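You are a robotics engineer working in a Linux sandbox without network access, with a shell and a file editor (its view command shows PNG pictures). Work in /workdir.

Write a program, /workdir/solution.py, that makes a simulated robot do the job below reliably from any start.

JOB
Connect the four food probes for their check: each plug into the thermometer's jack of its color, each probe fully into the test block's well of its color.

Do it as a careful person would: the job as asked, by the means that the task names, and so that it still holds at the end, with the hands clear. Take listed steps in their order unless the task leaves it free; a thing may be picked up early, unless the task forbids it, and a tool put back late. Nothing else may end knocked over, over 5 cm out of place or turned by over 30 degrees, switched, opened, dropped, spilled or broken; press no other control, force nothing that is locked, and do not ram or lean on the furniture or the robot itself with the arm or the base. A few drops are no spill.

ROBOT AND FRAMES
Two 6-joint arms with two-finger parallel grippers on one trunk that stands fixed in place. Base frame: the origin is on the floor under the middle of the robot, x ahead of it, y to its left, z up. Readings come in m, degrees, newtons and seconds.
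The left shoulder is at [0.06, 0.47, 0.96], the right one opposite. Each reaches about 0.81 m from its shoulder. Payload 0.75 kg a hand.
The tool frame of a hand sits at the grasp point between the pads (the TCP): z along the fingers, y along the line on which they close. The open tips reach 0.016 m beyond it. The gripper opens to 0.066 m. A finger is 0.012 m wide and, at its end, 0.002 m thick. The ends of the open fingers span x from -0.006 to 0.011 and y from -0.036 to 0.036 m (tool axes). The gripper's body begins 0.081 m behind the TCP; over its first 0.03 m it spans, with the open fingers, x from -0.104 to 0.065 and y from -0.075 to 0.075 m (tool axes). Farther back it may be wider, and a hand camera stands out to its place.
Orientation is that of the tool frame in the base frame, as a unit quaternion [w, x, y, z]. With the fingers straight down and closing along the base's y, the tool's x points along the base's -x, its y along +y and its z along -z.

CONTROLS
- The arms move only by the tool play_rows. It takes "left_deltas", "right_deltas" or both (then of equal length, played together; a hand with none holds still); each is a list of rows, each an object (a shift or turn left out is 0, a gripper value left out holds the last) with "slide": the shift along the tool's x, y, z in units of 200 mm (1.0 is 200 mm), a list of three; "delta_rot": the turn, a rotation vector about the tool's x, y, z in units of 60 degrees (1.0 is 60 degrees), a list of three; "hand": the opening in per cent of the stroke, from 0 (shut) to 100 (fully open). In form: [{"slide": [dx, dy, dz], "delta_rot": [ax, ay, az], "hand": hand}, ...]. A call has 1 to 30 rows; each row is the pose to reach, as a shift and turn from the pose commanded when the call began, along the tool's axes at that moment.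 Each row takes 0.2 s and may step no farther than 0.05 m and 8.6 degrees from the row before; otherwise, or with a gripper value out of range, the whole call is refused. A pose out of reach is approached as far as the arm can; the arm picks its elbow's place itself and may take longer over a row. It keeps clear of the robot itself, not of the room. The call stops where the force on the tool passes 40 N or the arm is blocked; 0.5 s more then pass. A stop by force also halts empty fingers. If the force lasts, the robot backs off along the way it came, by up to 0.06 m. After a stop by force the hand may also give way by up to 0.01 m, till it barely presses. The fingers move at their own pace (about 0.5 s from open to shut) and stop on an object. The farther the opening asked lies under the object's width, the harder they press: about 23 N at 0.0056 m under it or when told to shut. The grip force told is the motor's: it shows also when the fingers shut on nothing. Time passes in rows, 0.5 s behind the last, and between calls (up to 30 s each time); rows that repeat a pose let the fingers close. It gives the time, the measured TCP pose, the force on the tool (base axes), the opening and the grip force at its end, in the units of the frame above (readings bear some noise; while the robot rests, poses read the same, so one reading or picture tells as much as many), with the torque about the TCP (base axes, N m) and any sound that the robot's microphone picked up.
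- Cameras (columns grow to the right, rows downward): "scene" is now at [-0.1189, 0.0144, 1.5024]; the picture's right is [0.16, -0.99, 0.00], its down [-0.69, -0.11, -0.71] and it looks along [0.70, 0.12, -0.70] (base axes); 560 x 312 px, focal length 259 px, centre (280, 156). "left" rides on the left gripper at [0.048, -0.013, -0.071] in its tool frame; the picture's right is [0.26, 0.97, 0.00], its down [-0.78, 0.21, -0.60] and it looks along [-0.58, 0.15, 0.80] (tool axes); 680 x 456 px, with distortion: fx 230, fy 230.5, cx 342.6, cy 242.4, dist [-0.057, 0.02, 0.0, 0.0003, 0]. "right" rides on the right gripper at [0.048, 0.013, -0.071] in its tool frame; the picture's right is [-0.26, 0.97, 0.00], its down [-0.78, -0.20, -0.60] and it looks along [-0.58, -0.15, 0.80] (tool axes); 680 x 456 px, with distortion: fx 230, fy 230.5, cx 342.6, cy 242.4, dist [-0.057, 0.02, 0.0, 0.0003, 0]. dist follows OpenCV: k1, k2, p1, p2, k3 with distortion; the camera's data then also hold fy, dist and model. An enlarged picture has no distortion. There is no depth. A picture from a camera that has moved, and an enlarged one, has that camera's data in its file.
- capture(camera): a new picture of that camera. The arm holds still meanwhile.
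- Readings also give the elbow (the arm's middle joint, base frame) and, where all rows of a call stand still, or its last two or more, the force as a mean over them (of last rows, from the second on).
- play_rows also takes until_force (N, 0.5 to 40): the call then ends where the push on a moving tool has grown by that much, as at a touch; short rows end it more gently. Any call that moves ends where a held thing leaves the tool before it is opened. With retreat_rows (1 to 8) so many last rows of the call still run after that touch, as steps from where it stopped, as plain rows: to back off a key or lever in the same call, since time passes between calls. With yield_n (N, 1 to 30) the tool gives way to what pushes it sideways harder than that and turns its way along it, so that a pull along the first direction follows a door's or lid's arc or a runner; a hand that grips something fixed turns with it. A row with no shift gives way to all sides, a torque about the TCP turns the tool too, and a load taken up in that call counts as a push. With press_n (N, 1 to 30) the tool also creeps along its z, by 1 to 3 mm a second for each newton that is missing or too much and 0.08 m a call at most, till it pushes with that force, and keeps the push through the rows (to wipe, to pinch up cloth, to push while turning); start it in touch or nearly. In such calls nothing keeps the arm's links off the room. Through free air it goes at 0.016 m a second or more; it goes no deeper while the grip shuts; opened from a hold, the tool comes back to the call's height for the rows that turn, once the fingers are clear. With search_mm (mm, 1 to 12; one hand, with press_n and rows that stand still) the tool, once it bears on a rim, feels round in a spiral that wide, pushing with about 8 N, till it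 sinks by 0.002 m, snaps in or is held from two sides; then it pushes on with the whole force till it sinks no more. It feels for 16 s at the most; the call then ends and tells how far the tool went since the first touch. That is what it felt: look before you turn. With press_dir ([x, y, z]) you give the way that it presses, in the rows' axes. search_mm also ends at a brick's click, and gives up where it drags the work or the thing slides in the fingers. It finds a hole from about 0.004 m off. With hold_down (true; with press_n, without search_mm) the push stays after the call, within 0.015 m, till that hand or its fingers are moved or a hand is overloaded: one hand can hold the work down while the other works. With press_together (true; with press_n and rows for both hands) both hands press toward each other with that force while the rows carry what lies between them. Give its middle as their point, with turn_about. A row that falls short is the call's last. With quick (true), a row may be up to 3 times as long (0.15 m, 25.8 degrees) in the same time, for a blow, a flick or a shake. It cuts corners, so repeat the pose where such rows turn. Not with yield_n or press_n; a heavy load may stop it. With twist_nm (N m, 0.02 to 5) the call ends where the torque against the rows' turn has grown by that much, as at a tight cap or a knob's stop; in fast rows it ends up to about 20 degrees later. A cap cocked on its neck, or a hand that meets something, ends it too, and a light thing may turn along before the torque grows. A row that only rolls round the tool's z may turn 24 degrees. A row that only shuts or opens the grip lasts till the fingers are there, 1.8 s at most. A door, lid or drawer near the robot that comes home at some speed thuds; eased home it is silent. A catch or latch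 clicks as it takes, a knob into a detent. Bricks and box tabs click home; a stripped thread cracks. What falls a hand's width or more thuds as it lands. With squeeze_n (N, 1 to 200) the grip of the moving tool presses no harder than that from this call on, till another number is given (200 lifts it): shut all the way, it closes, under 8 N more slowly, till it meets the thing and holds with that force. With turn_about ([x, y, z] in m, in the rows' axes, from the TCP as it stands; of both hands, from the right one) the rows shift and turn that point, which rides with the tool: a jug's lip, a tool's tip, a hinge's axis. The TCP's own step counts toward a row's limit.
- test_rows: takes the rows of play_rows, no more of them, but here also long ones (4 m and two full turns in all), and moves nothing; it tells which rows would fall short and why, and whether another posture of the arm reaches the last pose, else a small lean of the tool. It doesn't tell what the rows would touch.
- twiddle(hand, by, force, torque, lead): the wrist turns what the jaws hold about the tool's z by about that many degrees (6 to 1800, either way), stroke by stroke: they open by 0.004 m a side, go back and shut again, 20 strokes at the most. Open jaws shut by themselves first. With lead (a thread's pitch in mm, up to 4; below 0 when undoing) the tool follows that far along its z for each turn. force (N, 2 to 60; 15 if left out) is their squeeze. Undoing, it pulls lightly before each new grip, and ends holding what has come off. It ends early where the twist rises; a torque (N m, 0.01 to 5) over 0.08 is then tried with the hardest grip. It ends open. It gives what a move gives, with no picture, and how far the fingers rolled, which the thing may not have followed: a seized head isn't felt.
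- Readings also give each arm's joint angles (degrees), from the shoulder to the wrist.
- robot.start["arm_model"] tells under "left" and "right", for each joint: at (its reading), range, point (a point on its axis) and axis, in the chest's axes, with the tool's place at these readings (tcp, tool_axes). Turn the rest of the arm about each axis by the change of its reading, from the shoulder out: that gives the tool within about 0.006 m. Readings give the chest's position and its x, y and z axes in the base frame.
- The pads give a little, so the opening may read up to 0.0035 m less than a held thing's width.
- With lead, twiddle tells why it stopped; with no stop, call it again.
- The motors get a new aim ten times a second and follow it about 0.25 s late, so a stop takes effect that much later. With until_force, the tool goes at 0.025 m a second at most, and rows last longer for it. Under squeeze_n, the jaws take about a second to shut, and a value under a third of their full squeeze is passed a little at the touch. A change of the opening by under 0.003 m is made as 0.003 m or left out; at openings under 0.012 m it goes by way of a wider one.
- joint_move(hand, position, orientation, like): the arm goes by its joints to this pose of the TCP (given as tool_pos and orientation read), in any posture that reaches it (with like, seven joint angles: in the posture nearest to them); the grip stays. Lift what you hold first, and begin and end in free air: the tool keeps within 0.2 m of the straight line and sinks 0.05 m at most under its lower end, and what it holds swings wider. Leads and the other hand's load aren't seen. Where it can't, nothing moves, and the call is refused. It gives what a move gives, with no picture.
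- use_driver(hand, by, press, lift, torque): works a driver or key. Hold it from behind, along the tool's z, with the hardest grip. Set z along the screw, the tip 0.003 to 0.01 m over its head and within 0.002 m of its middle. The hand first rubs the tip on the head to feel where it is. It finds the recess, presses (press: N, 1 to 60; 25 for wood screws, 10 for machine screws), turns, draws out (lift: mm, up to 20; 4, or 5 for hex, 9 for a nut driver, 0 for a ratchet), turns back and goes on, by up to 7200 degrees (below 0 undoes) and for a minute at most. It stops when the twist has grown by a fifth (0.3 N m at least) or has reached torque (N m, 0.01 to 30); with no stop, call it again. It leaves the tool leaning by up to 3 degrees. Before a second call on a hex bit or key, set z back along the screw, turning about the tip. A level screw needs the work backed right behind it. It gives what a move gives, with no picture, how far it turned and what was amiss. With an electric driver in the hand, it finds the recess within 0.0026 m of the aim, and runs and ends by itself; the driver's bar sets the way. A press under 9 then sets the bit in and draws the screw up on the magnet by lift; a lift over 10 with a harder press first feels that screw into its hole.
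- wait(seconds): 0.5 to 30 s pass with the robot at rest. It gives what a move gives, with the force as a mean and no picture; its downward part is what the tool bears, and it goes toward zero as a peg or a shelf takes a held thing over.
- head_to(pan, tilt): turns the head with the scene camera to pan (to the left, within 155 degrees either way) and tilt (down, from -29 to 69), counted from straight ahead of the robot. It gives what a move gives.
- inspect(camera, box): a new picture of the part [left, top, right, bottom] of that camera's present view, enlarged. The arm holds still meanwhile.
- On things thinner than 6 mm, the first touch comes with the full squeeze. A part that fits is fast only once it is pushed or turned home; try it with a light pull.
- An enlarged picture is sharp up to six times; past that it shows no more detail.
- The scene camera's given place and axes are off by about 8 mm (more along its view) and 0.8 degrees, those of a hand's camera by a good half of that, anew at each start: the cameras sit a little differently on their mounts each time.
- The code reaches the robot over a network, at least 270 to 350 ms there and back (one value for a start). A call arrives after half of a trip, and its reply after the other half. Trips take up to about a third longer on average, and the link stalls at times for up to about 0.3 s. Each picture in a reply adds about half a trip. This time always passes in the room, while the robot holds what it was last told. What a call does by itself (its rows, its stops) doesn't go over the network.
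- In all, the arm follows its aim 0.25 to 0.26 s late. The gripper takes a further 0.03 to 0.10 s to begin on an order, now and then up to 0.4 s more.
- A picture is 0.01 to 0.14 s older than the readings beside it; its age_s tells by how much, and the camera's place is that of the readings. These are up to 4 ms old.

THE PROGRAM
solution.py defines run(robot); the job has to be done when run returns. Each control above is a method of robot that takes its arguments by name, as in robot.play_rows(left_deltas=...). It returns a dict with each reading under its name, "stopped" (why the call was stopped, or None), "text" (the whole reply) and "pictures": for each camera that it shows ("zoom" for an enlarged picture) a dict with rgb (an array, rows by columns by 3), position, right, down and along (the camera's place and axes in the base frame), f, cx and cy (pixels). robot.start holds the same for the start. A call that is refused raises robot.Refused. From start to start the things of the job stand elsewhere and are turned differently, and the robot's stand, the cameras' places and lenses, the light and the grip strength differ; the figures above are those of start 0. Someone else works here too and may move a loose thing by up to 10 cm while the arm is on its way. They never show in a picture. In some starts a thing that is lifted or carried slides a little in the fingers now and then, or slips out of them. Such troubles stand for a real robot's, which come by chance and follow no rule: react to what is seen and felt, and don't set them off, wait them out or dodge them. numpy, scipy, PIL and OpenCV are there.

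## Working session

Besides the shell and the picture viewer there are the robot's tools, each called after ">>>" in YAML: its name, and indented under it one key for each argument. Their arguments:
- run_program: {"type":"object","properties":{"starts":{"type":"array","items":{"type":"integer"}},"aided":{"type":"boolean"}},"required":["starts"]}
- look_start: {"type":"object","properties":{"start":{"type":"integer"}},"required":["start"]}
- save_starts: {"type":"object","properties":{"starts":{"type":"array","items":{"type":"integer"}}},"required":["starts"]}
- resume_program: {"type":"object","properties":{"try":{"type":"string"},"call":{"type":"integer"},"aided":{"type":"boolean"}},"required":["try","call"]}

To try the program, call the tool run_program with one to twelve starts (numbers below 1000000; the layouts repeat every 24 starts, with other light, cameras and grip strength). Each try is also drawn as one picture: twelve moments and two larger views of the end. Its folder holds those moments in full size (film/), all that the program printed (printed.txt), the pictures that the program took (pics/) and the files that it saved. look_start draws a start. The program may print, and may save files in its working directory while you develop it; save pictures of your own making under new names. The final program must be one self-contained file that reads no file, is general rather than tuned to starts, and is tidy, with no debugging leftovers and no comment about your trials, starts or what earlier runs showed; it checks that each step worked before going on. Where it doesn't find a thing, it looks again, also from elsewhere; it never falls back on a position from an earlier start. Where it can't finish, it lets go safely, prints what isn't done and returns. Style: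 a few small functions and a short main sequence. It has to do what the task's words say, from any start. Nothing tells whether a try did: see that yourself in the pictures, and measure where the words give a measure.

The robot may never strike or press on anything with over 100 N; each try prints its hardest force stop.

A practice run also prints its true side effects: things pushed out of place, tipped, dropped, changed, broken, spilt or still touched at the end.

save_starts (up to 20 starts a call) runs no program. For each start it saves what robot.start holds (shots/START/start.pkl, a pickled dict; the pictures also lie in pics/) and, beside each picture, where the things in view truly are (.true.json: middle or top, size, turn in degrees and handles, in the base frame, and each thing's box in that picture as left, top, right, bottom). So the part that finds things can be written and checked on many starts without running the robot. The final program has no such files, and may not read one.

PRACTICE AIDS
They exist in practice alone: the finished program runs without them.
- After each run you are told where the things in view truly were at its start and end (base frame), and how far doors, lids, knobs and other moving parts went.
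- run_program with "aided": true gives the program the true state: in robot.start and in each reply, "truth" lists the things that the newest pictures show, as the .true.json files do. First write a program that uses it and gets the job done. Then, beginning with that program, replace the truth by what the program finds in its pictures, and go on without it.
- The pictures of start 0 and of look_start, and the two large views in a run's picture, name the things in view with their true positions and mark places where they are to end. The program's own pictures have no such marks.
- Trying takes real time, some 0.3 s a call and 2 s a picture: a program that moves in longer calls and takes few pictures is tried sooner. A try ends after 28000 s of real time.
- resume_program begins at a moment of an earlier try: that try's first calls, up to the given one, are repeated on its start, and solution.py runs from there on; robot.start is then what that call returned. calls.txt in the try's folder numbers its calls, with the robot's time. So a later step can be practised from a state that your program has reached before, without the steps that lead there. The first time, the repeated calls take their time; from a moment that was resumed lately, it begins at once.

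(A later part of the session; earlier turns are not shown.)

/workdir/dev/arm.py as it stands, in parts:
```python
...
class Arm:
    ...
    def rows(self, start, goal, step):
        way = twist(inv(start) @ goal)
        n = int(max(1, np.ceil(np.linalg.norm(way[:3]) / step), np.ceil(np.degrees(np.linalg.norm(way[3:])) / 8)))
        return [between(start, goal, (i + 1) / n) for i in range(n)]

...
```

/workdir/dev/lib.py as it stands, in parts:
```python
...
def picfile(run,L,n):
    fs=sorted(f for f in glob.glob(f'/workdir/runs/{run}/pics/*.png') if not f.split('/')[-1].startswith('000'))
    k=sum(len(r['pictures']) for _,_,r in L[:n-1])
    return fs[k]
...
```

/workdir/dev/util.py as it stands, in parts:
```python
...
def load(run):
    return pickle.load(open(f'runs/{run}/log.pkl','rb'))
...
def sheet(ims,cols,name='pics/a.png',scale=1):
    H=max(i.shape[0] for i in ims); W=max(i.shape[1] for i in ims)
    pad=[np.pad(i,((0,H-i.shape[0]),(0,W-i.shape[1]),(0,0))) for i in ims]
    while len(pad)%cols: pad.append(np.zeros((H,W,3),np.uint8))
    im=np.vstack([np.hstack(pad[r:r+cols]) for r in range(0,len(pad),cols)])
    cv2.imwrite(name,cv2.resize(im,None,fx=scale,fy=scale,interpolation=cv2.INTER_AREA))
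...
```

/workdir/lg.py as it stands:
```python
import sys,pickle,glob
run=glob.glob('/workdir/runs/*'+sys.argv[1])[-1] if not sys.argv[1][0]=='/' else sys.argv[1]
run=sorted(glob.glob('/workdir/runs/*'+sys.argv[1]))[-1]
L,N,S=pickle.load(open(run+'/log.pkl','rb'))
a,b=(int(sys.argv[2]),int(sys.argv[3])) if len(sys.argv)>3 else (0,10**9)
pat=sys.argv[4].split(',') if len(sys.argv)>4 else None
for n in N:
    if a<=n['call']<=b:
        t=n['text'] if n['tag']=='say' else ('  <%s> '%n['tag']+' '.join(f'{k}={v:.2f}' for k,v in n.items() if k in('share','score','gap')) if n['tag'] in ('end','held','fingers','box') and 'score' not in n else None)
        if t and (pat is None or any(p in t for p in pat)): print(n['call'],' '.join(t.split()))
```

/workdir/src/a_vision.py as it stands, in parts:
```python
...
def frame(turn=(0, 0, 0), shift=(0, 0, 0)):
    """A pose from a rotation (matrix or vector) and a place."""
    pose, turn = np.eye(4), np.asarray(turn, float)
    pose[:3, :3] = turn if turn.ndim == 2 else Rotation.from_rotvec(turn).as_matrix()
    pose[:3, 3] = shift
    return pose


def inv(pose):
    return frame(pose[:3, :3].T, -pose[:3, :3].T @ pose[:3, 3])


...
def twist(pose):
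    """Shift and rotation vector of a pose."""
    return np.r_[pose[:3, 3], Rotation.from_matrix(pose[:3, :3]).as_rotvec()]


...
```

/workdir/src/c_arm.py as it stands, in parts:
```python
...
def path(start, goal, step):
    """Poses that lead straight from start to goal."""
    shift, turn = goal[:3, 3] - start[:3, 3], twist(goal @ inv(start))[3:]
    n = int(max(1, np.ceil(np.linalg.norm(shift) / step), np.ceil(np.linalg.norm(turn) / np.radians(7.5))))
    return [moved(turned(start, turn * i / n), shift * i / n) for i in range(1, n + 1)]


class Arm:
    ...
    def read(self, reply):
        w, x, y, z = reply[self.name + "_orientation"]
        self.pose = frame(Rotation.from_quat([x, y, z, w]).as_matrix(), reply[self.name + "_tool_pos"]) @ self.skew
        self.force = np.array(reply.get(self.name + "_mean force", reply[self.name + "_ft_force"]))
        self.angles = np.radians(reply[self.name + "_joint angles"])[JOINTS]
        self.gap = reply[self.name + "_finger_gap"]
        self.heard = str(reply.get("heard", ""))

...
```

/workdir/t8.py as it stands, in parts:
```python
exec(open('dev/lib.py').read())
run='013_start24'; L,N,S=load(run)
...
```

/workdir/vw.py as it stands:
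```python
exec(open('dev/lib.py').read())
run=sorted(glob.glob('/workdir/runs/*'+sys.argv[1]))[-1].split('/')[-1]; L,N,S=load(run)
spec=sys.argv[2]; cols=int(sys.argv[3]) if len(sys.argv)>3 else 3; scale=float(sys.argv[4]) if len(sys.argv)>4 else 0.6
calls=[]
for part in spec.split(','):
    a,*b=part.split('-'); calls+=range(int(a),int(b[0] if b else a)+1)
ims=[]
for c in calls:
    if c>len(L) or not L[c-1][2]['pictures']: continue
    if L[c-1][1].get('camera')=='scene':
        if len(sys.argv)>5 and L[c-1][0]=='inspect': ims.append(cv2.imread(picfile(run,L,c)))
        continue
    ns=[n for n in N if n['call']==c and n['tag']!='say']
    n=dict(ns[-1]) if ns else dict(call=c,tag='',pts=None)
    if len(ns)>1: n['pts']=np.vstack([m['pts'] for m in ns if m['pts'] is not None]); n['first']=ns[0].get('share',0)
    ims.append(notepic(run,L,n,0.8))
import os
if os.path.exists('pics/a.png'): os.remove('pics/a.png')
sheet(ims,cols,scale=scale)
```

```bash
cd /workdir && python3 lg.py 014_start27 25 100 | cut -c1-130; python3 lg.py 014_start28 0 1000 plan,TROUBLE,snap,roll
```

```text
25 push [22.3 -5.4 -1.4] [-13.6 0.2 0. ] 15.3 0.145
26 push [22.5 -5.8 -2.2] [-14.7 -0.8 -1.5] 17.8 0.144
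27 push [22.6 -5.9 -2.1] [-17.2 -2.2 0.5] 20.3 0.144
28 push [22.4 -6.9 -1.9] [-20.8 -3.9 0.1] 22.8 0.144
29 ease [22.1 -7.8 -2.7] [-0.1 -1.1 -0.6]
33 <fingers> share=0.94
35 <box> share=0.99
35 box [-16.6 -4.9 -0.3] [ 0. -0. -0.] skew [0. 0. 0.] [ 1.7 -1.9 -0.3]
36 settle [-0.7 2.5 -1.4] [-0.3 -0.7 -0.3] [0.1 0. 1.6]
38 push [ 4.9 -0.4 -0.5] [-0.3 0.5 0.8] 0.3 0.221
39 push [10.6 -0.7 -0.3] [-0.3 1. -0.2] 0.3 0.218
40 push [11.4 2.5 -2.1] [-4.3 1.5 -0.7] 2.8 0.214
41 push [11.6 4.5 -1.5] [-7.1 -0.8 -1.5] 5.3 0.213
42 push [13.2 4.9 -0.9] [-7.1 0.7 -1.2] 7.8 0.213
43 push [16.9 2. -0.1] [-7.1 0.9 -1.4] 7.1 0.211
44 push [18.9 3. -0.9] [-8.1 -0.5 -1.5] 8.1 0.209
45 push [18.6 4.4 -1.7] [-10.9 0.8 -0.8] 10.6 0.208
46 push [18.7 4.8 -2.1] [-14.8 0.3 0.9] 13.1 0.207
47 push [19.1 4.9 -1.9] [-16.3 0.1 0.1] 15.6 0.207
48 push [19.3 5.4 -2. ] [-18. 0.8 0.5] 18.1 0.206
49 push [19.1 5.9 -1.8] [-20.9 0.8 0.4] 20.6 0.206
50 ease [18.3 7.1 -0.9] [ 0.9 -0.4 -0.4]
56 plan blue plug left 12 0 (0, 0)
59 <end> share=0.80
61 <end> share=0.94
62 settle [ 0. -1.2 -1.1] [ 0. -0.1 0.1] [ 0.4 -0.4 3.1]
63 gap 0.012
65 <held> share=0.74 gap=12.00
65 hold [ 0.8 0.6 -0.4] [-0. -0.3 0.1]
67 <box> share=0.97
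67 box [ 3.3 2.7 -4.5] [ 0. -0. -0.] skew [0. 0. 0.] [-0. 2.2 -0.6]
67 roll 0
69 pin [-17.4 -2.3 12.6] [ 0.2 -0.1 -0.2] slip [ 0.2 0.1 -0.2] [-0. -0.4 0.3] 0.95 0.61
69 miss [ 0. -0.4 -0.9]
71 pin [-6.8 -0.9 4.4] [-0.2 -0.2 -0.2] slip [ 0.2 0. -0.2] [ 0.1 0.1 -0.1] 0.94 0.59
71 miss [ 0. -0.2 -0.8]
73 push [ 1.7 -0.7 0.2] [-1.2 0.7 -0.5] 1.2 0.061
74 push [ 1.8 -1.2 -0.2] [-4.5 4.2 1.2] 3.7 0.06
75 push [ 1.8 -1.1 -0.2] [-5.7 3. 1.1] 6.2 0.06
76 push [ 1.8 -1.1 -0.2] [-7.8 2.8 0.7] 8.7 0.059
77 push [ 1.9 -1. -0.2] [-11. 5.1 0.9] 11.2 0.059
78 pin [ 1.5 -1.9 0.3] [-0.3 0.5 -0.1] slip [-0.5 -0.1 0.6] [0. 0.3 0. ] 0.95 0.5
79 ease [ 1.8 -2.9 -0.4] [ 2.7 -2.5 1.4]
82 pin [-6.7 -1.6 4.9] [ 0.1 0.2 -0.2] slip [ 0.2 0. -0.3] [ 0. -0. -0.2] 0.98 0.56
82 miss [ 0. -0.9 -0.2]
84 push [ 1.5 -0.1 -0.2] [-2.6 1.9 -0.6] 2.6 0.061
85 push [ 3.7 0.8 -1.1] [-3.2 1. -1.5] 3.2 0.06
86 push [ 4.6 0.5 -1.1] [-6.2 4.9 0. ] 6.2 0.058
87 push [ 6.4 0.6 -1.1] [-5.8 0.6 -0.8] 5.8 0.058
88 push [ 7.7 0.5 -1.4] [-7.1 2.5 -0.8] 7.1 0.057
89 pin [ 8.9 0.2 -0.8] [-0.2 -0. 0.4] slip [ 0.1 0.1 -0.2] [-0. -0.2 -0. ] 0.98 0.45
90 push [ 8.2 0.4 -1.5] [-10.9 5.1 0.5] 9.6 0.055
91 push [ 8.8 0.6 -1.3] [-12.5 3.9 2.8] 12.1 0.055
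92 push [ 9. 0.7 -1.3] [-16.4 5.9 1.6] 14.6 0.054
93 push [ 9.8 0.7 -1.4] [-16.5 2.1 5.8] 17.1 0.054
94 push [ 9.9 0.8 -1.4] [-22.3 8.3 0.1] 19.6 0.054
95 push [10.2 1. -1.4] [-22.6 6.5 -0.3] 22.1 0.053
96 push [10.7 1.3 -1.6] [-27.6 7.4 0.1] 24.6 0.053
97 push [10.8 1.3 -1.6] [-27.6 6.5 0. ] 27.1 0.053
98 TROUBLE stopped in row 1 (left hand): the arm was blocked; the commanded pose is now the measured one
50 plan blue plug left 12 30 (-30, 30)
61 roll -30
86 push [16. 0.9 -2. ] [ -8.8 -10.2 0.8] 10.0 snap 0.023
95 plan green plug right 27 15 (0, 0)
109 roll 0
137 TROUBLE stopped in row 1 (right hand): the arm was blocked; the commanded pose is now the measured one
144 plan yellow plug right 12 0 (0, 0)
157 roll 0
180 TROUBLE stopped in row 2 (right hand): the arm was blocked; the commanded pose is now the measured one
187 plan red plug left 12 0 (0, 0)
198 TROUBLE the box is not where it was
205 plan green probe right 12 0 (0, 0)
216 roll 0
236 push [43.8 0.5 -0.7] [-9.3 -0.3 -2.4] 9.3 snap 0.188
245 plan red probe right 12 0 (0, 0)
256 roll 0
276 push [44.2 0.3 0.4] [-22.1 -0.9 -0.4] 22.1 snap 0.192
285 plan blue probe right 12 0 (0, 0)
296 roll 0
317 push [45. 1.4 -0.7] [-15.6 -1.8 -3.3] 15.6 snap 0.194
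326 plan yellow probe right 12 0 (0, 0)
337 TROUBLE the box is not where it was
```

```bash
cd /workdir && cat > ov.py <<'EOF'
exec(open('dev/lib.py').read())
import os
ims=[]
sel=[int(x) for x in sys.argv[2].split(',')] if len(sys.argv)>2 and sys.argv[2]!='all' else None
cols=int(sys.argv[3]) if len(sys.argv)>3 else 2; scale=float(sys.argv[4]) if len(sys.argv)>4 else 0.8
for name in sys.argv[1].split(','):
    run=sorted(glob.glob('/workdir/runs/*'+name))[-1].split('/')[-1]; L,N,S=load(run)
    cs=[i+1 for i,(n,k,r) in enumerate(L) if n=='inspect' and k['camera']=='scene']
    pairs=list(zip(cs[::2],cs[1::2]))
    for a,b in ([pairs[i] for i in sel] if sel else pairs):
        im=np.hstack([cv2.imread(picfile(run,L,c)) for c in (a,b)])
        for n in N:
            if n['call']==b and n['tag']!='say' and n['pts'] is not None and n['tag']!='box' and os.environ.get('O'):
                cv2.polylines(im,[cv2.convexHull(n['pts'].round().astype(np.int32))],True,(255,0,255),1)
                cv2.putText(im,'%.2f'%n['score'],tuple(n['pts'].max(0).astype(int)),0,0.4,(255,255,255),1)
        im=np.ascontiguousarray(im[:,220:1060]); cv2.putText(im,f'{run} {b}',(3,16),0,0.55,(255,255,0),2); ims.append(im)
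if os.path.exists('pics/a.png'): os.remove('pics/a.png')
sheet(ims,cols,scale=scale)
EOF
python3 ov.py 014_start27
```

```text
(no output)
```

View /workdir/pics/a.png

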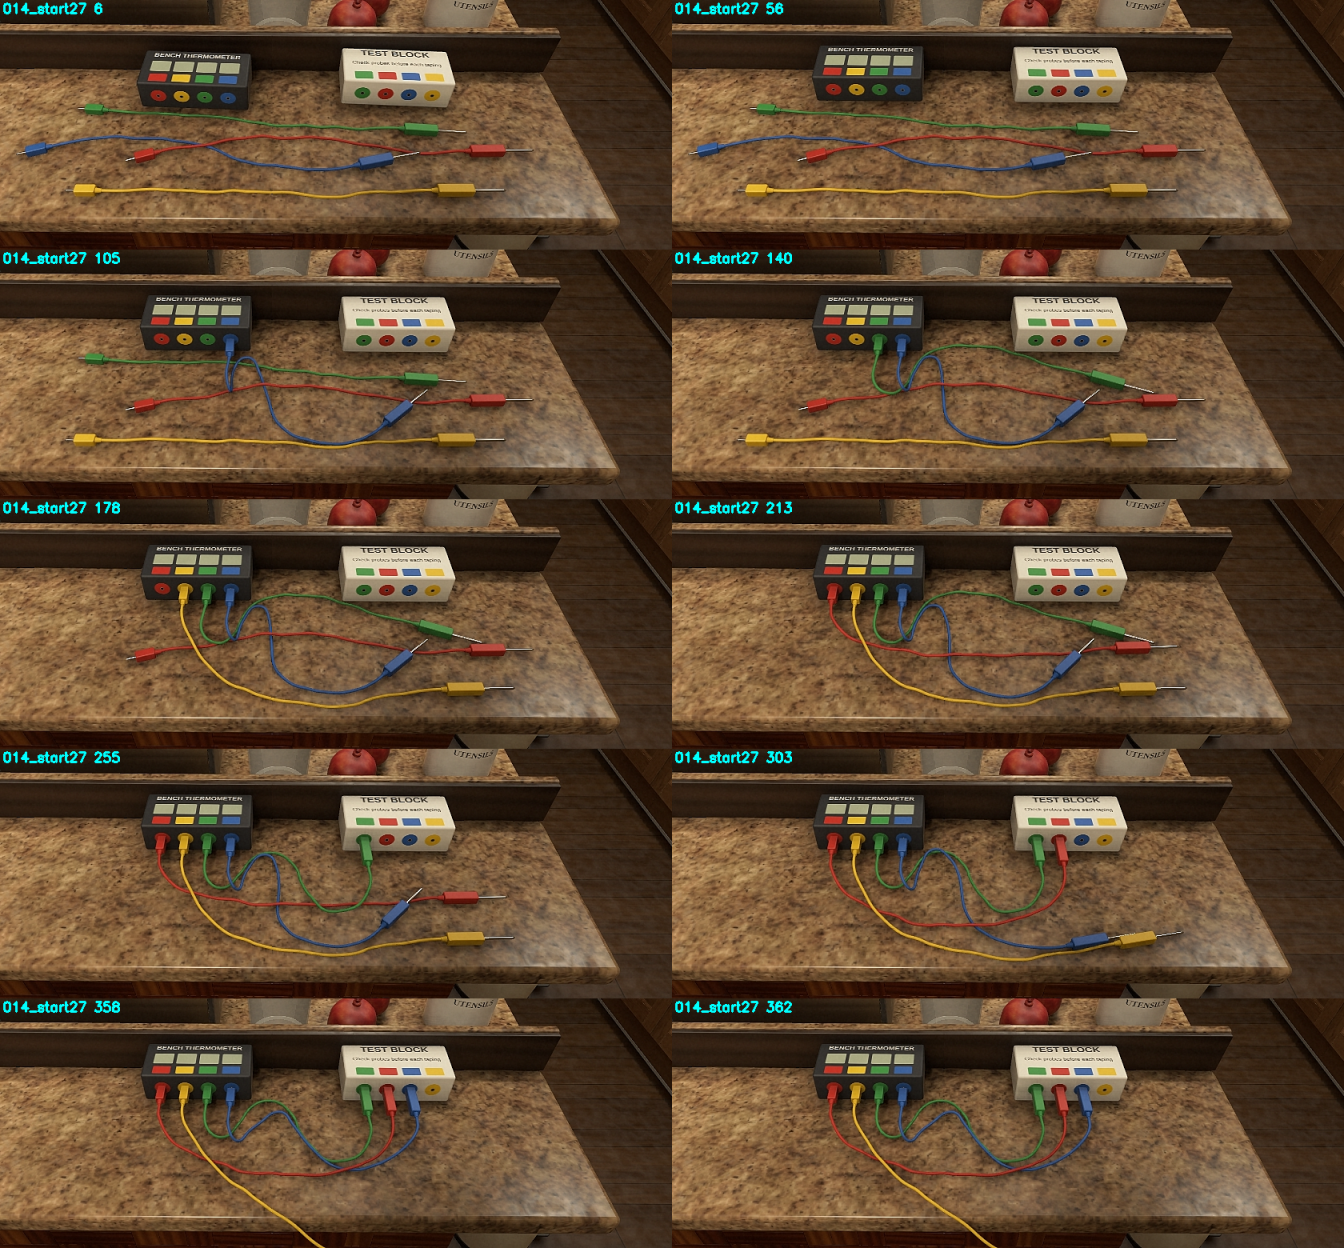

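```bash
cd /workdir && for s in 24 25 27 28; do echo == $s; python3 - <<EOF
import pickle
L,N,S=pickle.load(open('runs/014_start$s/log.pkl','rb'))
T=[n for n in N if n['tag']=='say']
for i,n in enumerate(T):
    t=' '.join(n['text'].split())
    if t.startswith('plan'): print(n['call'],t)
    if 'snap' in t or t.startswith('TROUBLE'):
        print('    ',' '.join(T[i-1]['text'].split())[:90]); print('    ',n['call'],t[:100])
EOF
done; python3 -c "
import pickle
L,N,S=pickle.load(open('/workdir/runs/014_start27/log.pkl','rb'))
for c in (96,97): print(L[c][1]); print(L[c][2]['text'][:700])
"
```

```text
== 24
55 plan blue plug left 12 0 (0, 0)
     push [11.8 0.7 -0.3] [-12.4 -0.6 -0.1] 12.4 0.078
     81 push [13.6 0.8 -0.2] [-16.5 2.4 0.7] 16.4 snap 0.076
90 plan green plug left 12 0 (0, 0)
     push [12.5 -0.1 -1. ] [-23.3 4.8 2.3] 20.2 0.101
     117 push [15.8 0.2 -1.1] [-17.6 1.2 0.9] 17.6 snap 0.101
126 plan yellow plug left 12 0 (0, 0)
     push [11.6 -0.2 -1.2] [-10.4 2.9 0.2] 10.3 0.129
     150 push [14.9 -0.6 -1.3] [-12.8 1.5 -0.2] 12.7 snap 0.127
159 plan red plug left 12 0 (0, 0)
     push [13.6 0.6 0. ] [-13.3 2.3 0.3] 13.2 0.141
     186 push [15.9 0.9 -0.1] [-19.2 3. 3.2] 19.1 snap 0.139
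195 plan green probe left 12 15 (-15, 15)
     push [46.5 -1.1 -0.9] [-13.9 4. -1. ] 13.8 0.031
     243 push [48.3 -1.2 -0.7] [-13.2 1.4 -2. ] 13.2 snap 0.03
252 plan red probe right 12 0 (0, 0)
     push [42.3 -0.3 -0.8] [-17.6 -3.1 -0.7] 17.7 0.035
     294 push [45.6 -0.3 -1.1] [-20.1 -4.5 0.1] 20.2 snap 0.034
303 plan blue probe right 12 0 (0, 0)
     push [42.8 -1.9 0. ] [-14.1 -3.8 -2.2] 14.2 0.061
     335 push [45.7 -2.1 -0.2] [-17.7 -7.1 0.1] 17.9 snap 0.058
344 plan yellow probe right 12 0 (0, 0)
     hold [ 0.4 -0.2 -1. ] [-0.2 1.6 0.7]
     356 TROUBLE the box is not where it was
== 25
59 plan blue plug left 12 0 (0, 0)
     push [12.8 0.5 -0.8] [-11.6 -0.3 -3. ] 11.6 0.066
     91 push [15. 0.3 -1. ] [-14.6 3. -1.4] 14.5 snap 0.065
100 plan green plug left 12 0 (0, 0)
     push [13.7 -0.3 -0.4] [-20.4 1.9 0.5] 20.3 0.092
     129 push [15.6 -0.6 -0.3] [-21.4 3.8 1. ] 21.3 snap 0.091
138 plan yellow plug left 12 0 (0, 0)
     push [12.4 -0.7 0.5] [-23.3 2.2 0.2] 25.5 0.115
     170 push [16. -0.6 0.1] [-21.1 -1.1 -0.2] 21.1 snap 0.115
179 plan red plug left 12 0 (0, 0)
     push [12.6 -0.7 -2. ] [-13.8 2.5 -2.9] 13.8 0.139
     212 push [13.8 -0.5 -1.9] [-15.6 1.7 -2.6] 15.6 snap 0.137
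     pin [15.3 0.5 -2.7] [-0.2 0.9 -0.5] slip [ 1.2 0.4 -1.6] [-0. -0.1 -0. ] 0.85 0.3
     213 TROUBLE the red plug or its socket is lost from sight
220 plan green probe right 12 0 (0, 0)
     push [41.9 0.1 -0.3] [-17.9 -3.1 -2.1] 18.0 0.118
     255 push [45.4 0.2 -0.3] [-20.3 -5.1 1.3] 20.4 snap 0.114
264 plan red probe right 12 0 (0, 0)
     push [41.8 -0.1 0.5] [-12.5 -1.5 -0.5] 12.5 0.143
     306 push [44.2 0. 0.7] [-14.8 -3.7 0.1] 14.9 snap 0.142
315 plan blue probe right 12 0 (0, 0)
     push [40.5 -1.2 -1.1] [-19.6 -1.7 -0.4] 19.6 0.161
     348 push [44.5 -1.2 -1.2] [-19.4 -3.4 -0.7] 19.5 snap 0.159
357 plan yellow probe right 12 0 (0, 0)
     push [42.9 -0.9 1.2] [-12. -1.9 0.7] 12.0 0.181
     387 push [45. -0.5 0.9] [-17.6 -3.5 2.7] 17.7 snap 0.177
== 27
56 plan blue plug left 12 0 (0, 0)
     push [10.8 1.3 -1.6] [-27.6 6.5 0. ] 27.1 0.053
     98 TROUBLE stopped in row 1 (left hand): the arm was blocked; the commanded pose is now the measured on
105 plan green plug left 12 0 (0, 0)
     push [13.6 1.2 -2. ] [-12. 3. 0.7] 12.0 0.078
     131 push [15.5 1. -1.8] [-15.1 6.7 1.8] 15.2 snap 0.077
140 plan yellow plug left 12 0 (0, 0)
     push [11.9 0.1 -1.2] [-25.7 4.4 -0.3] 24.1 0.102
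     169 push [15.6 0.5 -1.4] [-21.7 -1. -2.1] 21.7 snap 0.102
178 plan red plug left 12 0 (0, 0)
     push [11.8 0.7 -1.7] [-21.2 4.6 0.6] 21.2 0.127
     204 push [15.8 1. -2. ] [-20.3 1.9 -3.5] 20.3 snap 0.126
213 plan green probe right 12 0 (0, 0)
     push [45.3 -0.5 -0.9] [-11.4 -1.7 -1.9] 11.4 0.126
     246 push [47.4 -0.5 -0.5] [-13.2 -3.2 -0.2] 13.2 snap 0.124
255 plan red probe right 12 0 (0, 0)
     push [44.6 -1. -1.5] [-15.5 0. -1.5] 15.5 0.15
     294 push [47.2 -0.8 -1.6] [-18.1 -3.1 -0.6] 18.1 snap 0.147
303 plan blue probe right 12 0 (0, 0)
     push [42.8 0.6 2.4] [-12.9 -1.4 2.3] 12.9 0.195
     349 push [43.6 0.6 2.5] [-15.8 -2.5 3.5] 15.4 snap 0.193
== 28
50 plan blue plug left 12 30 (-30, 30)
     push [10. -0.1 -1. ] [-14.7 1.9 -2. ] 15.6 0.023
     86 push [16. 0.9 -2. ] [ -8.8 -10.2 0.8] 10.0 snap 0.023
95 plan green plug right 27 15 (0, 0)
     push [16.9 8.8 -1. ] [-20.8 4.7 3.7] 26.4 0.106
     137 TROUBLE stopped in row 1 (right hand): the arm was blocked; the commanded pose is now the measured o
144 plan yellow plug right 12 0 (0, 0)
     push [11.8 1.6 0. ] [-18.8 1.5 3. ] 23.6 0.033
     180 TROUBLE stopped in row 2 (right hand): the arm was blocked; the commanded pose is now the measured o
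187 plan red plug left 12 0 (0, 0)
     hold [-0.2 0.6 -0. ] [-0.3 -1.7 0.2]
     198 TROUBLE the box is not where it was
205 plan green probe right 12 0 (0, 0)
     push [40.3 0.6 -0.6] [-9. 0.4 -0.7] 9.0 0.19
     236 push [43.8 0.5 -0.7] [-9.3 -0.3 -2.4] 9.3 snap 0.188
245 plan red probe right 12 0 (0, 0)
     push [40.4 0.1 0.3] [-21.4 -2.1 2.4] 21.4 0.192
     276 push [44.2 0.3 0.4] [-22.1 -0.9 -0.4] 22.1 snap 0.192
285 plan blue probe right 12 0 (0, 0)
     push [41.5 1.3 -0.6] [-15.8 -2.5 -0.9] 15.8 0.194
     317 push [45. 1.4 -0.7] [-15.6 -1.8 -3.3] 15.6 snap 0.194
326 plan yellow probe right 12 0 (0, 0)
     hold [0. 0.3 2. ] [-0.1 -1. 0.3]
     337 TROUBLE the box is not where it was
{'left_deltas': [{'slide': [-0.016730044129842914, 0.012356441576160948, 0.0031827949726359606], 'delta_rot': [-0.0019475979173628612, -0.00266746929522127, -0.0054522996910387166]}, {'slide': [-0.03346008825968583, 0.02471288315232193, 0.006365589945272476], 'delta_rot': [-0.003895195834725716, -0.005334938590442526, -0.010904599382077418]}]}
time_s: 135.6
left_tool_pos: [0.4141, 0.0556, 0.954]
left_orientation: [0.115, 0.004, 0.993, 0.003]
left_ft_force: [-29.8, 9.5, -0.3]
left_wrist_torque: [0.07, 0.13, 0.04]
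left_finger_gap: 0.0118
left_grasp_force: 33.1
left_joint angles: [53.4, 34.4, 0.0, 60.5, -11.0, 77.7, 54.6]
left_elbow: [0.1899, 0.2938, 1.1739]
right_tool_pos: [0.2496, -0.5219, 1.1459]
right_orientation: [-0.016, 0.002, 0.999, 0.028]
right_ft_force: [0.3, 0.5, -0.8]
right_wrist_torque: [-0.02, 0.04, 0.02]
right_finger_gap: 0.0
right_grasp_force: 23.1
right_joint angles: [-17.8, -26.4, 0.0, 98.9, 2.6, 110.2, -16.7]
right_elbow: [-0.016, -0.4459, 1.2551]
left joints allow a turn about the tool's z of: [230.0, -120.0]
ches
{'left_deltas': [{'slide': [-0.0159178223137163, 0.012473741766056666, 0.0029602991471283646], 'delta_rot': [-0.002001309406983861, -0.0026937835349745086, -0.005785205271816637]}, {'slide': [-0.03183564462743316, 0.024947483532113332, 0.005920598294256174], 'delta_rot': [-0.004002618813967725, -0.005387567069948948, -0.01157041054363328]}]}
time_s: 136.5
left_tool_pos: [0.4141, 0.0547, 0.9541]
left_orientation: [0.115, 0.004, 0.993, 0.004]
left_ft_force: [1.3, -3.0, 4.8]
left_wrist_torque: [-0.02, -0.09, 0.01]
left_finger_gap: 0.0118
left_grasp_force: 32.9
left_joint angles: [53.5, 34.6, 0.0, 60.1, -11.1, 77.9, 54.7]
left_elbow: [0.1909, 0.2941, 1.173]
right_tool_pos: [0.2497, -0.5219, 1.1459]
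right_orientation: [-0.016, 0.002, 0.999, 0.028]
right_ft_force: [-0.8, 1.2, -0.1]
right_wrist_torque: [0.02, 0.0, 0.0]
right_finger_gap: 0.0
right_grasp_force: 23.6
right_joint angles: [-17.8, -26.4, 0.0, 98.9, 2.6, 110.2, -16.7]
right_elbow: [-0.0162, -0.4448, 1.2549]
left joints allow a turn about the tool's z of: [230.0, -120.0]
chest
```

```bash
cd /workdir && cat > t9.py <<'EOF'
exec(open('dev/lib.py').read())
def pose(r,h):
    w,x,y,z=r[h+'_orientation']; return frame(Rotation.from_quat([x,y,z,w]).as_matrix(),r[h+'_tool_pos'])
for run in sys.argv[1:]:
    L,N,S=load(run); aim={h:pose(S,h) for h in ('left','right')}; rows=[]
    for c,(n,k,r) in enumerate(L,1):
        if n!='play_rows': continue
        h='left' if 'left_deltas' in k else 'right'; row=k[h+'_deltas'][-1]
        aim[h]=aim[h]@frame(np.radians(np.array(row['delta_rot'])*60),np.array(row['slide'])*.2)
        P=pose(r,h); d=np.linalg.norm(aim[h][:3,3]-P[:3,3]); a=np.degrees(np.linalg.norm(twist(inv(P)@aim[h])[3:]))
        rows.append((round(d*1e3),round(a,1),c,h,r[h+'_ft_force'],bool(r['stopped'])))
        if r['stopped']: aim[h]=P
    print(run)
    for x in sorted(rows)[-6:]: print('  ',x)
EOF
python3 t9.py 014_start25 014_start27 014_start28; python3 lg.py 014_start28 118 137 | cut -c1-110
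```

```text
014_start25
   (53, np.float64(4.9), 30, 'left', [-21.6, 0.0, 0.5], False)
   (56, np.float64(5.3), 128, 'left', [-23.2, 5.5, 0.3], False)
   (57, np.float64(5.1), 129, 'left', [-24.2, 7.4, 0.8], False)
   (57, np.float64(5.6), 169, 'left', [-27.0, 4.7, 0.1], False)
   (59, np.float64(5.5), 31, 'left', [-23.8, 3.2, -0.4], False)
   (60, np.float64(6.3), 170, 'left', [-24.8, 1.4, -0.3], False)
014_start27
   (59, np.float64(5.6), 28, 'left', [-23.2, 0.2, 0.4], False)
   (59, np.float64(6.3), 169, 'left', [-24.1, 3.1, -2.3], False)
   (66, np.float64(6.0), 95, 'left', [-24.8, 9.5, -0.6], False)
   (73, np.float64(6.9), 96, 'left', [-29.8, 10.4, -0.2], False)
   (82, np.float64(7.6), 97, 'left', [-29.8, 9.5, -0.3], False)
   (90, np.float64(8.4), 98, 'left', [1.3, -3.0, 4.8], True)
014_start28
   (73, np.float64(6.4), 85, 'left', [-19.5, 9.2, -3.1], False)
   (75, np.float64(6.0), 136, 'right', [-23.2, 0.4, 3.0], False)
   (80, np.float64(7.3), 179, 'right', [-23.4, -4.3, 1.2], False)
   (81, np.float64(7.1), 86, 'left', [-13.6, -2.9, -0.3], False)
   (82, np.float64(6.3), 137, 'right', [-1.8, -2.4, -0.1], True)
   (89, np.float64(8.0), 180, 'right', [-0.7, -2.8, -2.0], True)
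119 push [ 1.8 -0.5 -0.5] [ 0.1 -0.4 0.5] 0 0.117
120 push [ 2.4 0.6 -0.2] [-4.5 -4.1 0.6] 2.5 0.117
121 push [4.6 0.7 0.6] [-2.2 -0.5 1. ] 2.3 0.116
122 push [5.7 1.1 0.3] [-5.4 -2.2 2.5] 5.8 0.115
123 push [8.5 1.1 0.3] [-4.8 0.4 2.1] 4.9 0.114
124 pin [ 9. 0. -1.1] [ 0.6 -0.4 1.4] slip [ 0.6 -0.1 -0.7] [-0. -0.1 0.1] 0.93 0.35
125 push [10.3 2.4 0.2] [-6.6 -1.4 1.3] 6.8 0.112
126 push [12.1 4.2 0.1] [-8.2 -0.2 2.3] 8.4 0.111
127 push [12.8 5. 0.1] [-8.9 1. 2.2] 10.9 0.11
128 push [13.5 6. -0.2] [-8.5 4.2 3.7] 13.4 0.109
129 push [13.5 6.1 -0.3] [-12.5 2.1 3.8] 15.9 0.109
130 push [13.8 6.3 -0.4] [-14.8 1.4 2.7] 18.4 0.109
131 push [14.3 6.2 -0.6] [-13.9 4.7 1.6] 20.9 0.108
132 push [15.3 7.6 -0.7] [-16.4 5.4 5.5] 16.4 0.108
133 push [15.4 7.7 -0.7] [-15. 2.8 3.5] 18.9 0.108
134 push [15.5 7.8 -0.7] [-14.9 4.7 2.2] 21.4 0.107
135 push [16. 8. -1.] [-17.3 4.6 2. ] 23.9 0.107
136 push [16.9 8.8 -1. ] [-20.8 4.7 3.7] 26.4 0.106
137 TROUBLE stopped in row 1 (right hand): the arm was blocked; the commanded pose is now the measured one
```

```bash
cd /workdir && python3 vw.py 014_start28 48,59,61,109,111,113,123,198,337 3 0.65
```

```text
(no output)
```

View /workdir/pics/a.png

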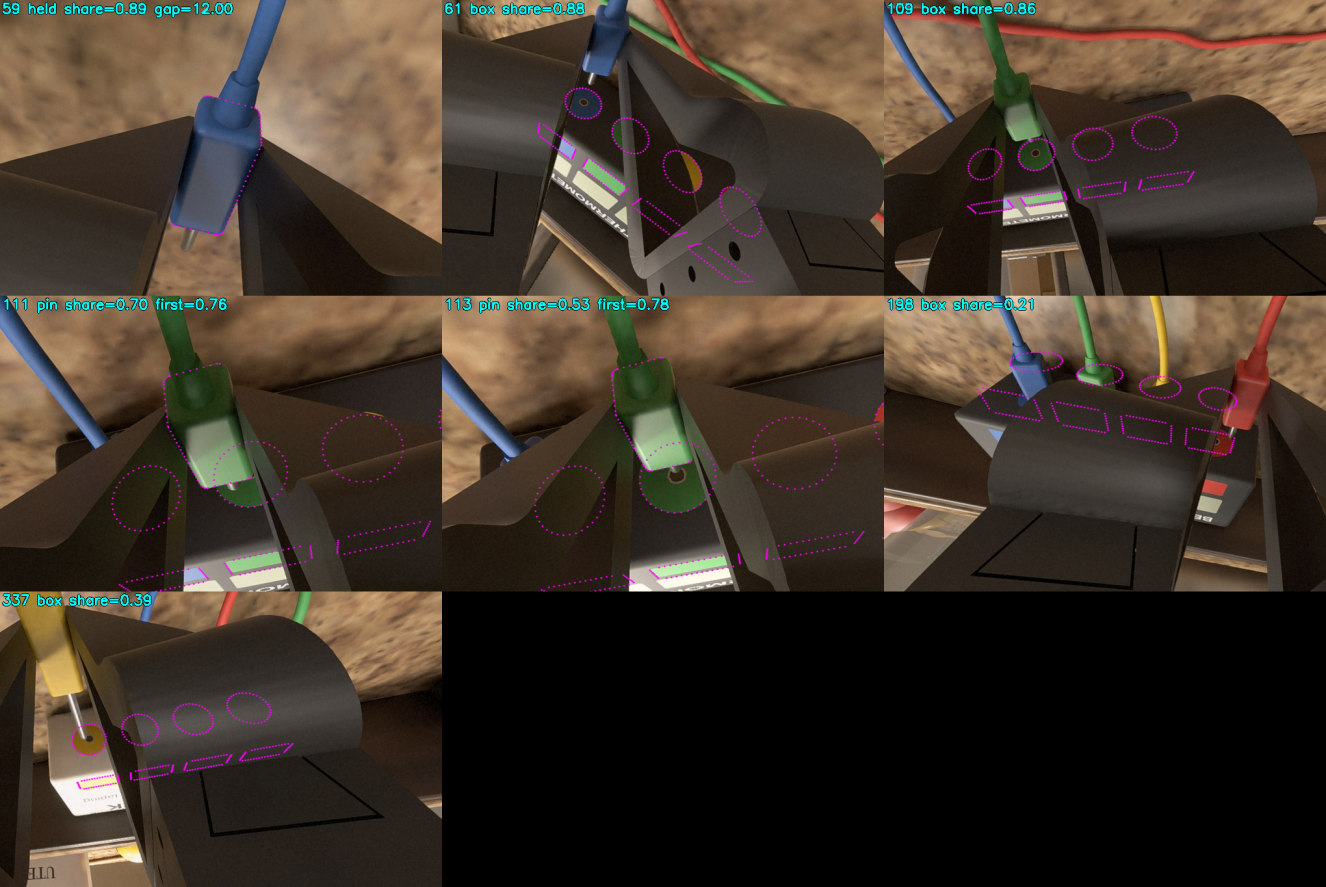

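```bash
cd /workdir && cp solution.py dev/sol_014.py && cat > solution.py <<'EOF'
import numpy as np
from scipy.spatial.transform import Rotation
def run(robot):
    h='left'
    r=robot.start
    def show(t,r): print(t,r['time_s'],r[h+'_tool_pos'],r[h+'_ft_force'],r.get('heard'),r['stopped'],[l[:200] for l in r['text'].split('\n') if not l.startswith(('left','right','chest','head','time'))])
    show('start',r)
    w,x,y,z=r[h+'_orientation']; R=Rotation.from_quat([x,y,z,w]).as_matrix()
    for f,n in ((20,6),(25,6),(30,10),(30,15)):
        r=robot.play_rows(left_deltas=[{}]*n,press_n=f,press_dir=(R.T@[1,0,0]).tolist()); show(f,r)
        r=robot.wait(seconds=0.5); show(' wait',r)
EOF
```

```text
(no output)
```

>>> resume_program:
  try: "014_start27"
  call: 94
  aided: true

```text
start 27: the program ran to its end; ended at 146 s after 8 calls; force stops 2, the hardest at 40 N; side effects: probe blue plug is still touched; picture: runs/015_start27/film.png
truly, at the start (base frame, m): yellow lead middle [0.264, 0.003, 0.913]; yellow plug middle [0.262, 0.253, 0.916], turned -70.0 degrees; yellow probe middle [0.266, -0.274, 0.917], turned -149.0 degrees; blue lead middle [0.334, 0.099, 0.913]; blue plug middle [0.331, 0.342, 0.916], turned -100.0 degrees; blue probe middle [0.319, -0.171, 0.917], turned -147.0 degrees; red lead middle [0.348, -0.063, 0.914]; red plug middle [0.322, 0.183, 0.916], turned -116.0 degrees; red probe middle [0.335, -0.337, 0.917], turned -11.0 degrees; green lead middle [0.395, 0.028, 0.913]; green plug middle [0.413, 0.277, 0.916], turned -64.0 degrees; green probe middle [0.374, -0.248, 0.917], turned -107.0 degrees; bench thermometer middle [0.458, 0.117, 0.938], turned -92.0 degrees; test block middle [0.467, -0.2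, 0.938], turned -93.0 degrees; measuring jug middle [0.625, -0.01, 0.982], turned 20.0 degrees; pomegranate middle [0.6, -0.145, 0.954], turned -90.0 degrees
truly, at the end (base frame, m): yellow lead middle [0.263, 0.003, 0.913]; yellow plug middle [0.262, 0.253, 0.916], turned 99.0 degrees; yellow probe middle [0.266, -0.274, 0.917], turned 123.0 degrees; blue lead middle [0.334, -0.014, 0.918]; blue plug middle [0.422, 0.045, 0.94], turned 92.0 degrees; blue probe middle [0.322, -0.198, 0.917], turned -139.0 degrees; red lead middle [0.348, -0.063, 0.914]; red plug middle [0.321, 0.182, 0.916], turned 52.0 degrees; red probe middle [0.335, -0.337, 0.917], turned -164.0 degrees; green lead middle [0.4, 0.027, 0.913]; green plug middle [0.413, 0.277, 0.916], turned 82.0 degrees; green probe middle [0.374, -0.248, 0.917], turned -140.0 degrees; bench thermometer middle [0.468, 0.103, 0.938], turned -86.0 degrees; measuring jug middle [0.625, -0.01, 0.982], turned 20.0 degrees; test block middle [0.474, -0.201, 0.938], turned -90.0 degrees; pomegranate middle [0.6, -0.145, 0.954], turned -90.0 degrees
truly, parts that move: steel roll-top box lid turns from 0 (shut) to 78 (open) degrees: -0 at the start, -0 to -0 on the way, -0 at the end
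start 131.8 [0.413, 0.0551, 0.954] [-24.9, 11.2, -0.3] None None []
20 133.9 [0.4131, 0.0551, 0.954] [-25.0, 10.3, -0.2] None None []
 wait 135.2 [0.4132, 0.0551, 0.954] [-25.6, 10.9, -0.2] None None []
25 137.2 [0.4147, 0.0547, 0.9534] [-29.4, 14.2, 0.8] None None []
 wait 138.6 [0.4147, 0.0546, 0.9534] [-30.7, 14.5, 1.3] None None []
30 140.4 [0.4191, 0.0543, 0.9527] [-0.4, 0.3, 3.7] snap stopped in row 6 (left hand): the force on the tool passed its limit at 40 N (the readings are from after the stop); the commanded pose is now the measured one ['heard: snap', 'stops so far: 1, the hardest at 40 N', 'stopped in row 6 (left hand): the force on the tool passed its limit at 40 N (the readings are from after the stop); the commanded pose is now the measured one']
 wait 141.8 [0.419, 0.0544, 0.9527] [1.3, -1.0, 2.2] None None ['stops so far: 1, the hardest at 40 N']
30 144.6 [0.4212, 0.0392, 0.9514] [3.2, -5.7, 6.4] None stopped in row 10 (left hand): the force on the tool passed its limit at 40 N (the readings are from after the stop); the commanded pose is now the measured one ['stops so far: 2, the hardest at 40 N', 'stopped in row 10 (left hand): the force on the tool passed its limit at 40 N (the readings are from after the stop); the commanded pose is now the measured one']
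 wait 145.9 [0.4212, 0.0393, 0.9514] [2.8, -4.2, 4.9] None None ['stops so far: 2, the hardest at 40 N']
```

```bash
cd /workdir && cat > solution.py <<'EOF'
import numpy as np
from scipy.spatial.transform import Rotation
def run(robot):
    h='left'
    r=robot.start
    def show(t,r): print(t,r['time_s'],r[h+'_tool_pos'],r[h+'_ft_force'],r.get('heard'),r['stopped'])
    show('start',r)
    row=lambda k:{'slide':(np.array([-0.0335,0.0247,0.0064])*k).tolist(),'delta_rot':(np.array([-0.004,-0.0053,-0.011])*k).tolist()}
    for rows in ([row(4),row(0)],[row(5.5),row(5.5),row(0)],[row(3),row(7),row(7),row(3),row(0)]):
        r=robot.play_rows(left_deltas=rows); show(len(rows),r)
        if r['stopped'] or r.get('heard'): break
EOF
```

```text
(no output)
```

>>> resume_program:
  try: "014_start27"
  call: 94
  aided: true

```text
start 27: the program ran to its end; ended at 135 s after 2 calls; force stops 0; side effects: probe blue plug is still touched; picture: runs/016_start27/film.png
truly, at the start (base frame, m): yellow lead middle [0.264, 0.003, 0.913]; yellow plug middle [0.262, 0.253, 0.916], turned -70.0 degrees; yellow probe middle [0.266, -0.274, 0.917], turned -149.0 degrees; blue lead middle [0.334, 0.099, 0.913]; blue plug middle [0.331, 0.342, 0.916], turned -100.0 degrees; blue probe middle [0.319, -0.171, 0.917], turned -147.0 degrees; red lead middle [0.348, -0.063, 0.914]; red plug middle [0.322, 0.183, 0.916], turned -116.0 degrees; red probe middle [0.335, -0.337, 0.917], turned -11.0 degrees; green lead middle [0.395, 0.028, 0.913]; green plug middle [0.413, 0.277, 0.916], turned -64.0 degrees; green probe middle [0.374, -0.248, 0.917], turned -107.0 degrees; bench thermometer middle [0.458, 0.117, 0.938], turned -92.0 degrees; test block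 middle [0.467, -0.2, 0.938], turned -93.0 degrees; measuring jug middle [0.625, -0.01, 0.982], turned 20.0 degrees; pomegranate middle [0.6, -0.145, 0.954], turned -90.0 degrees
truly, at the end (base frame, m): yellow lead middle [0.263, 0.003, 0.913]; yellow plug middle [0.262, 0.253, 0.916], turned 99.0 degrees; yellow probe middle [0.266, -0.274, 0.917], turned 123.0 degrees; blue lead middle [0.335, -0.011, 0.918]; blue plug middle [0.424, 0.061, 0.94], turned -179.0 degrees; blue probe middle [0.322, -0.198, 0.917], turned -139.0 degrees; red lead middle [0.348, -0.063, 0.914]; red plug middle [0.321, 0.183, 0.916], turned 70.0 degrees; red probe middle [0.335, -0.337, 0.917], turned 103.0 degrees; green lead middle [0.4, 0.027, 0.913]; green plug middle [0.413, 0.276, 0.916], turned 94.0 degrees; green probe middle [0.374, -0.248, 0.917], turned -159.0 degrees; bench thermometer middle [0.474, 0.115, 0.938], turned -90.0 degrees; measuring jug middle [0.625, -0.01, 0.982], turned 20.0 degrees; test block middle [0.474, -0.201, 0.938], turned -90.0 degrees; pomegranate middle [0.6, -0.145, 0.954], turned -90.0 degrees
start 131.8 [0.413, 0.0551, 0.954] [-24.9, 11.2, -0.3] None None
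2 133.1 [0.4143, 0.0551, 0.954] [-23.4, 9.6, 1.1] None None
3 134.5 [0.4182, 0.0552, 0.9537] [2.3, -3.0, 2.8] snap stopped in row 3 (left hand): the arm was blocked; the commanded pose is now the measured one
```

```bash
cd /workdir && O=1 python3 ov.py 014_start24,014_start25,014_start28 1,2,3,5,6,7,8,9 3 0.62
```

```text
(no output)
```

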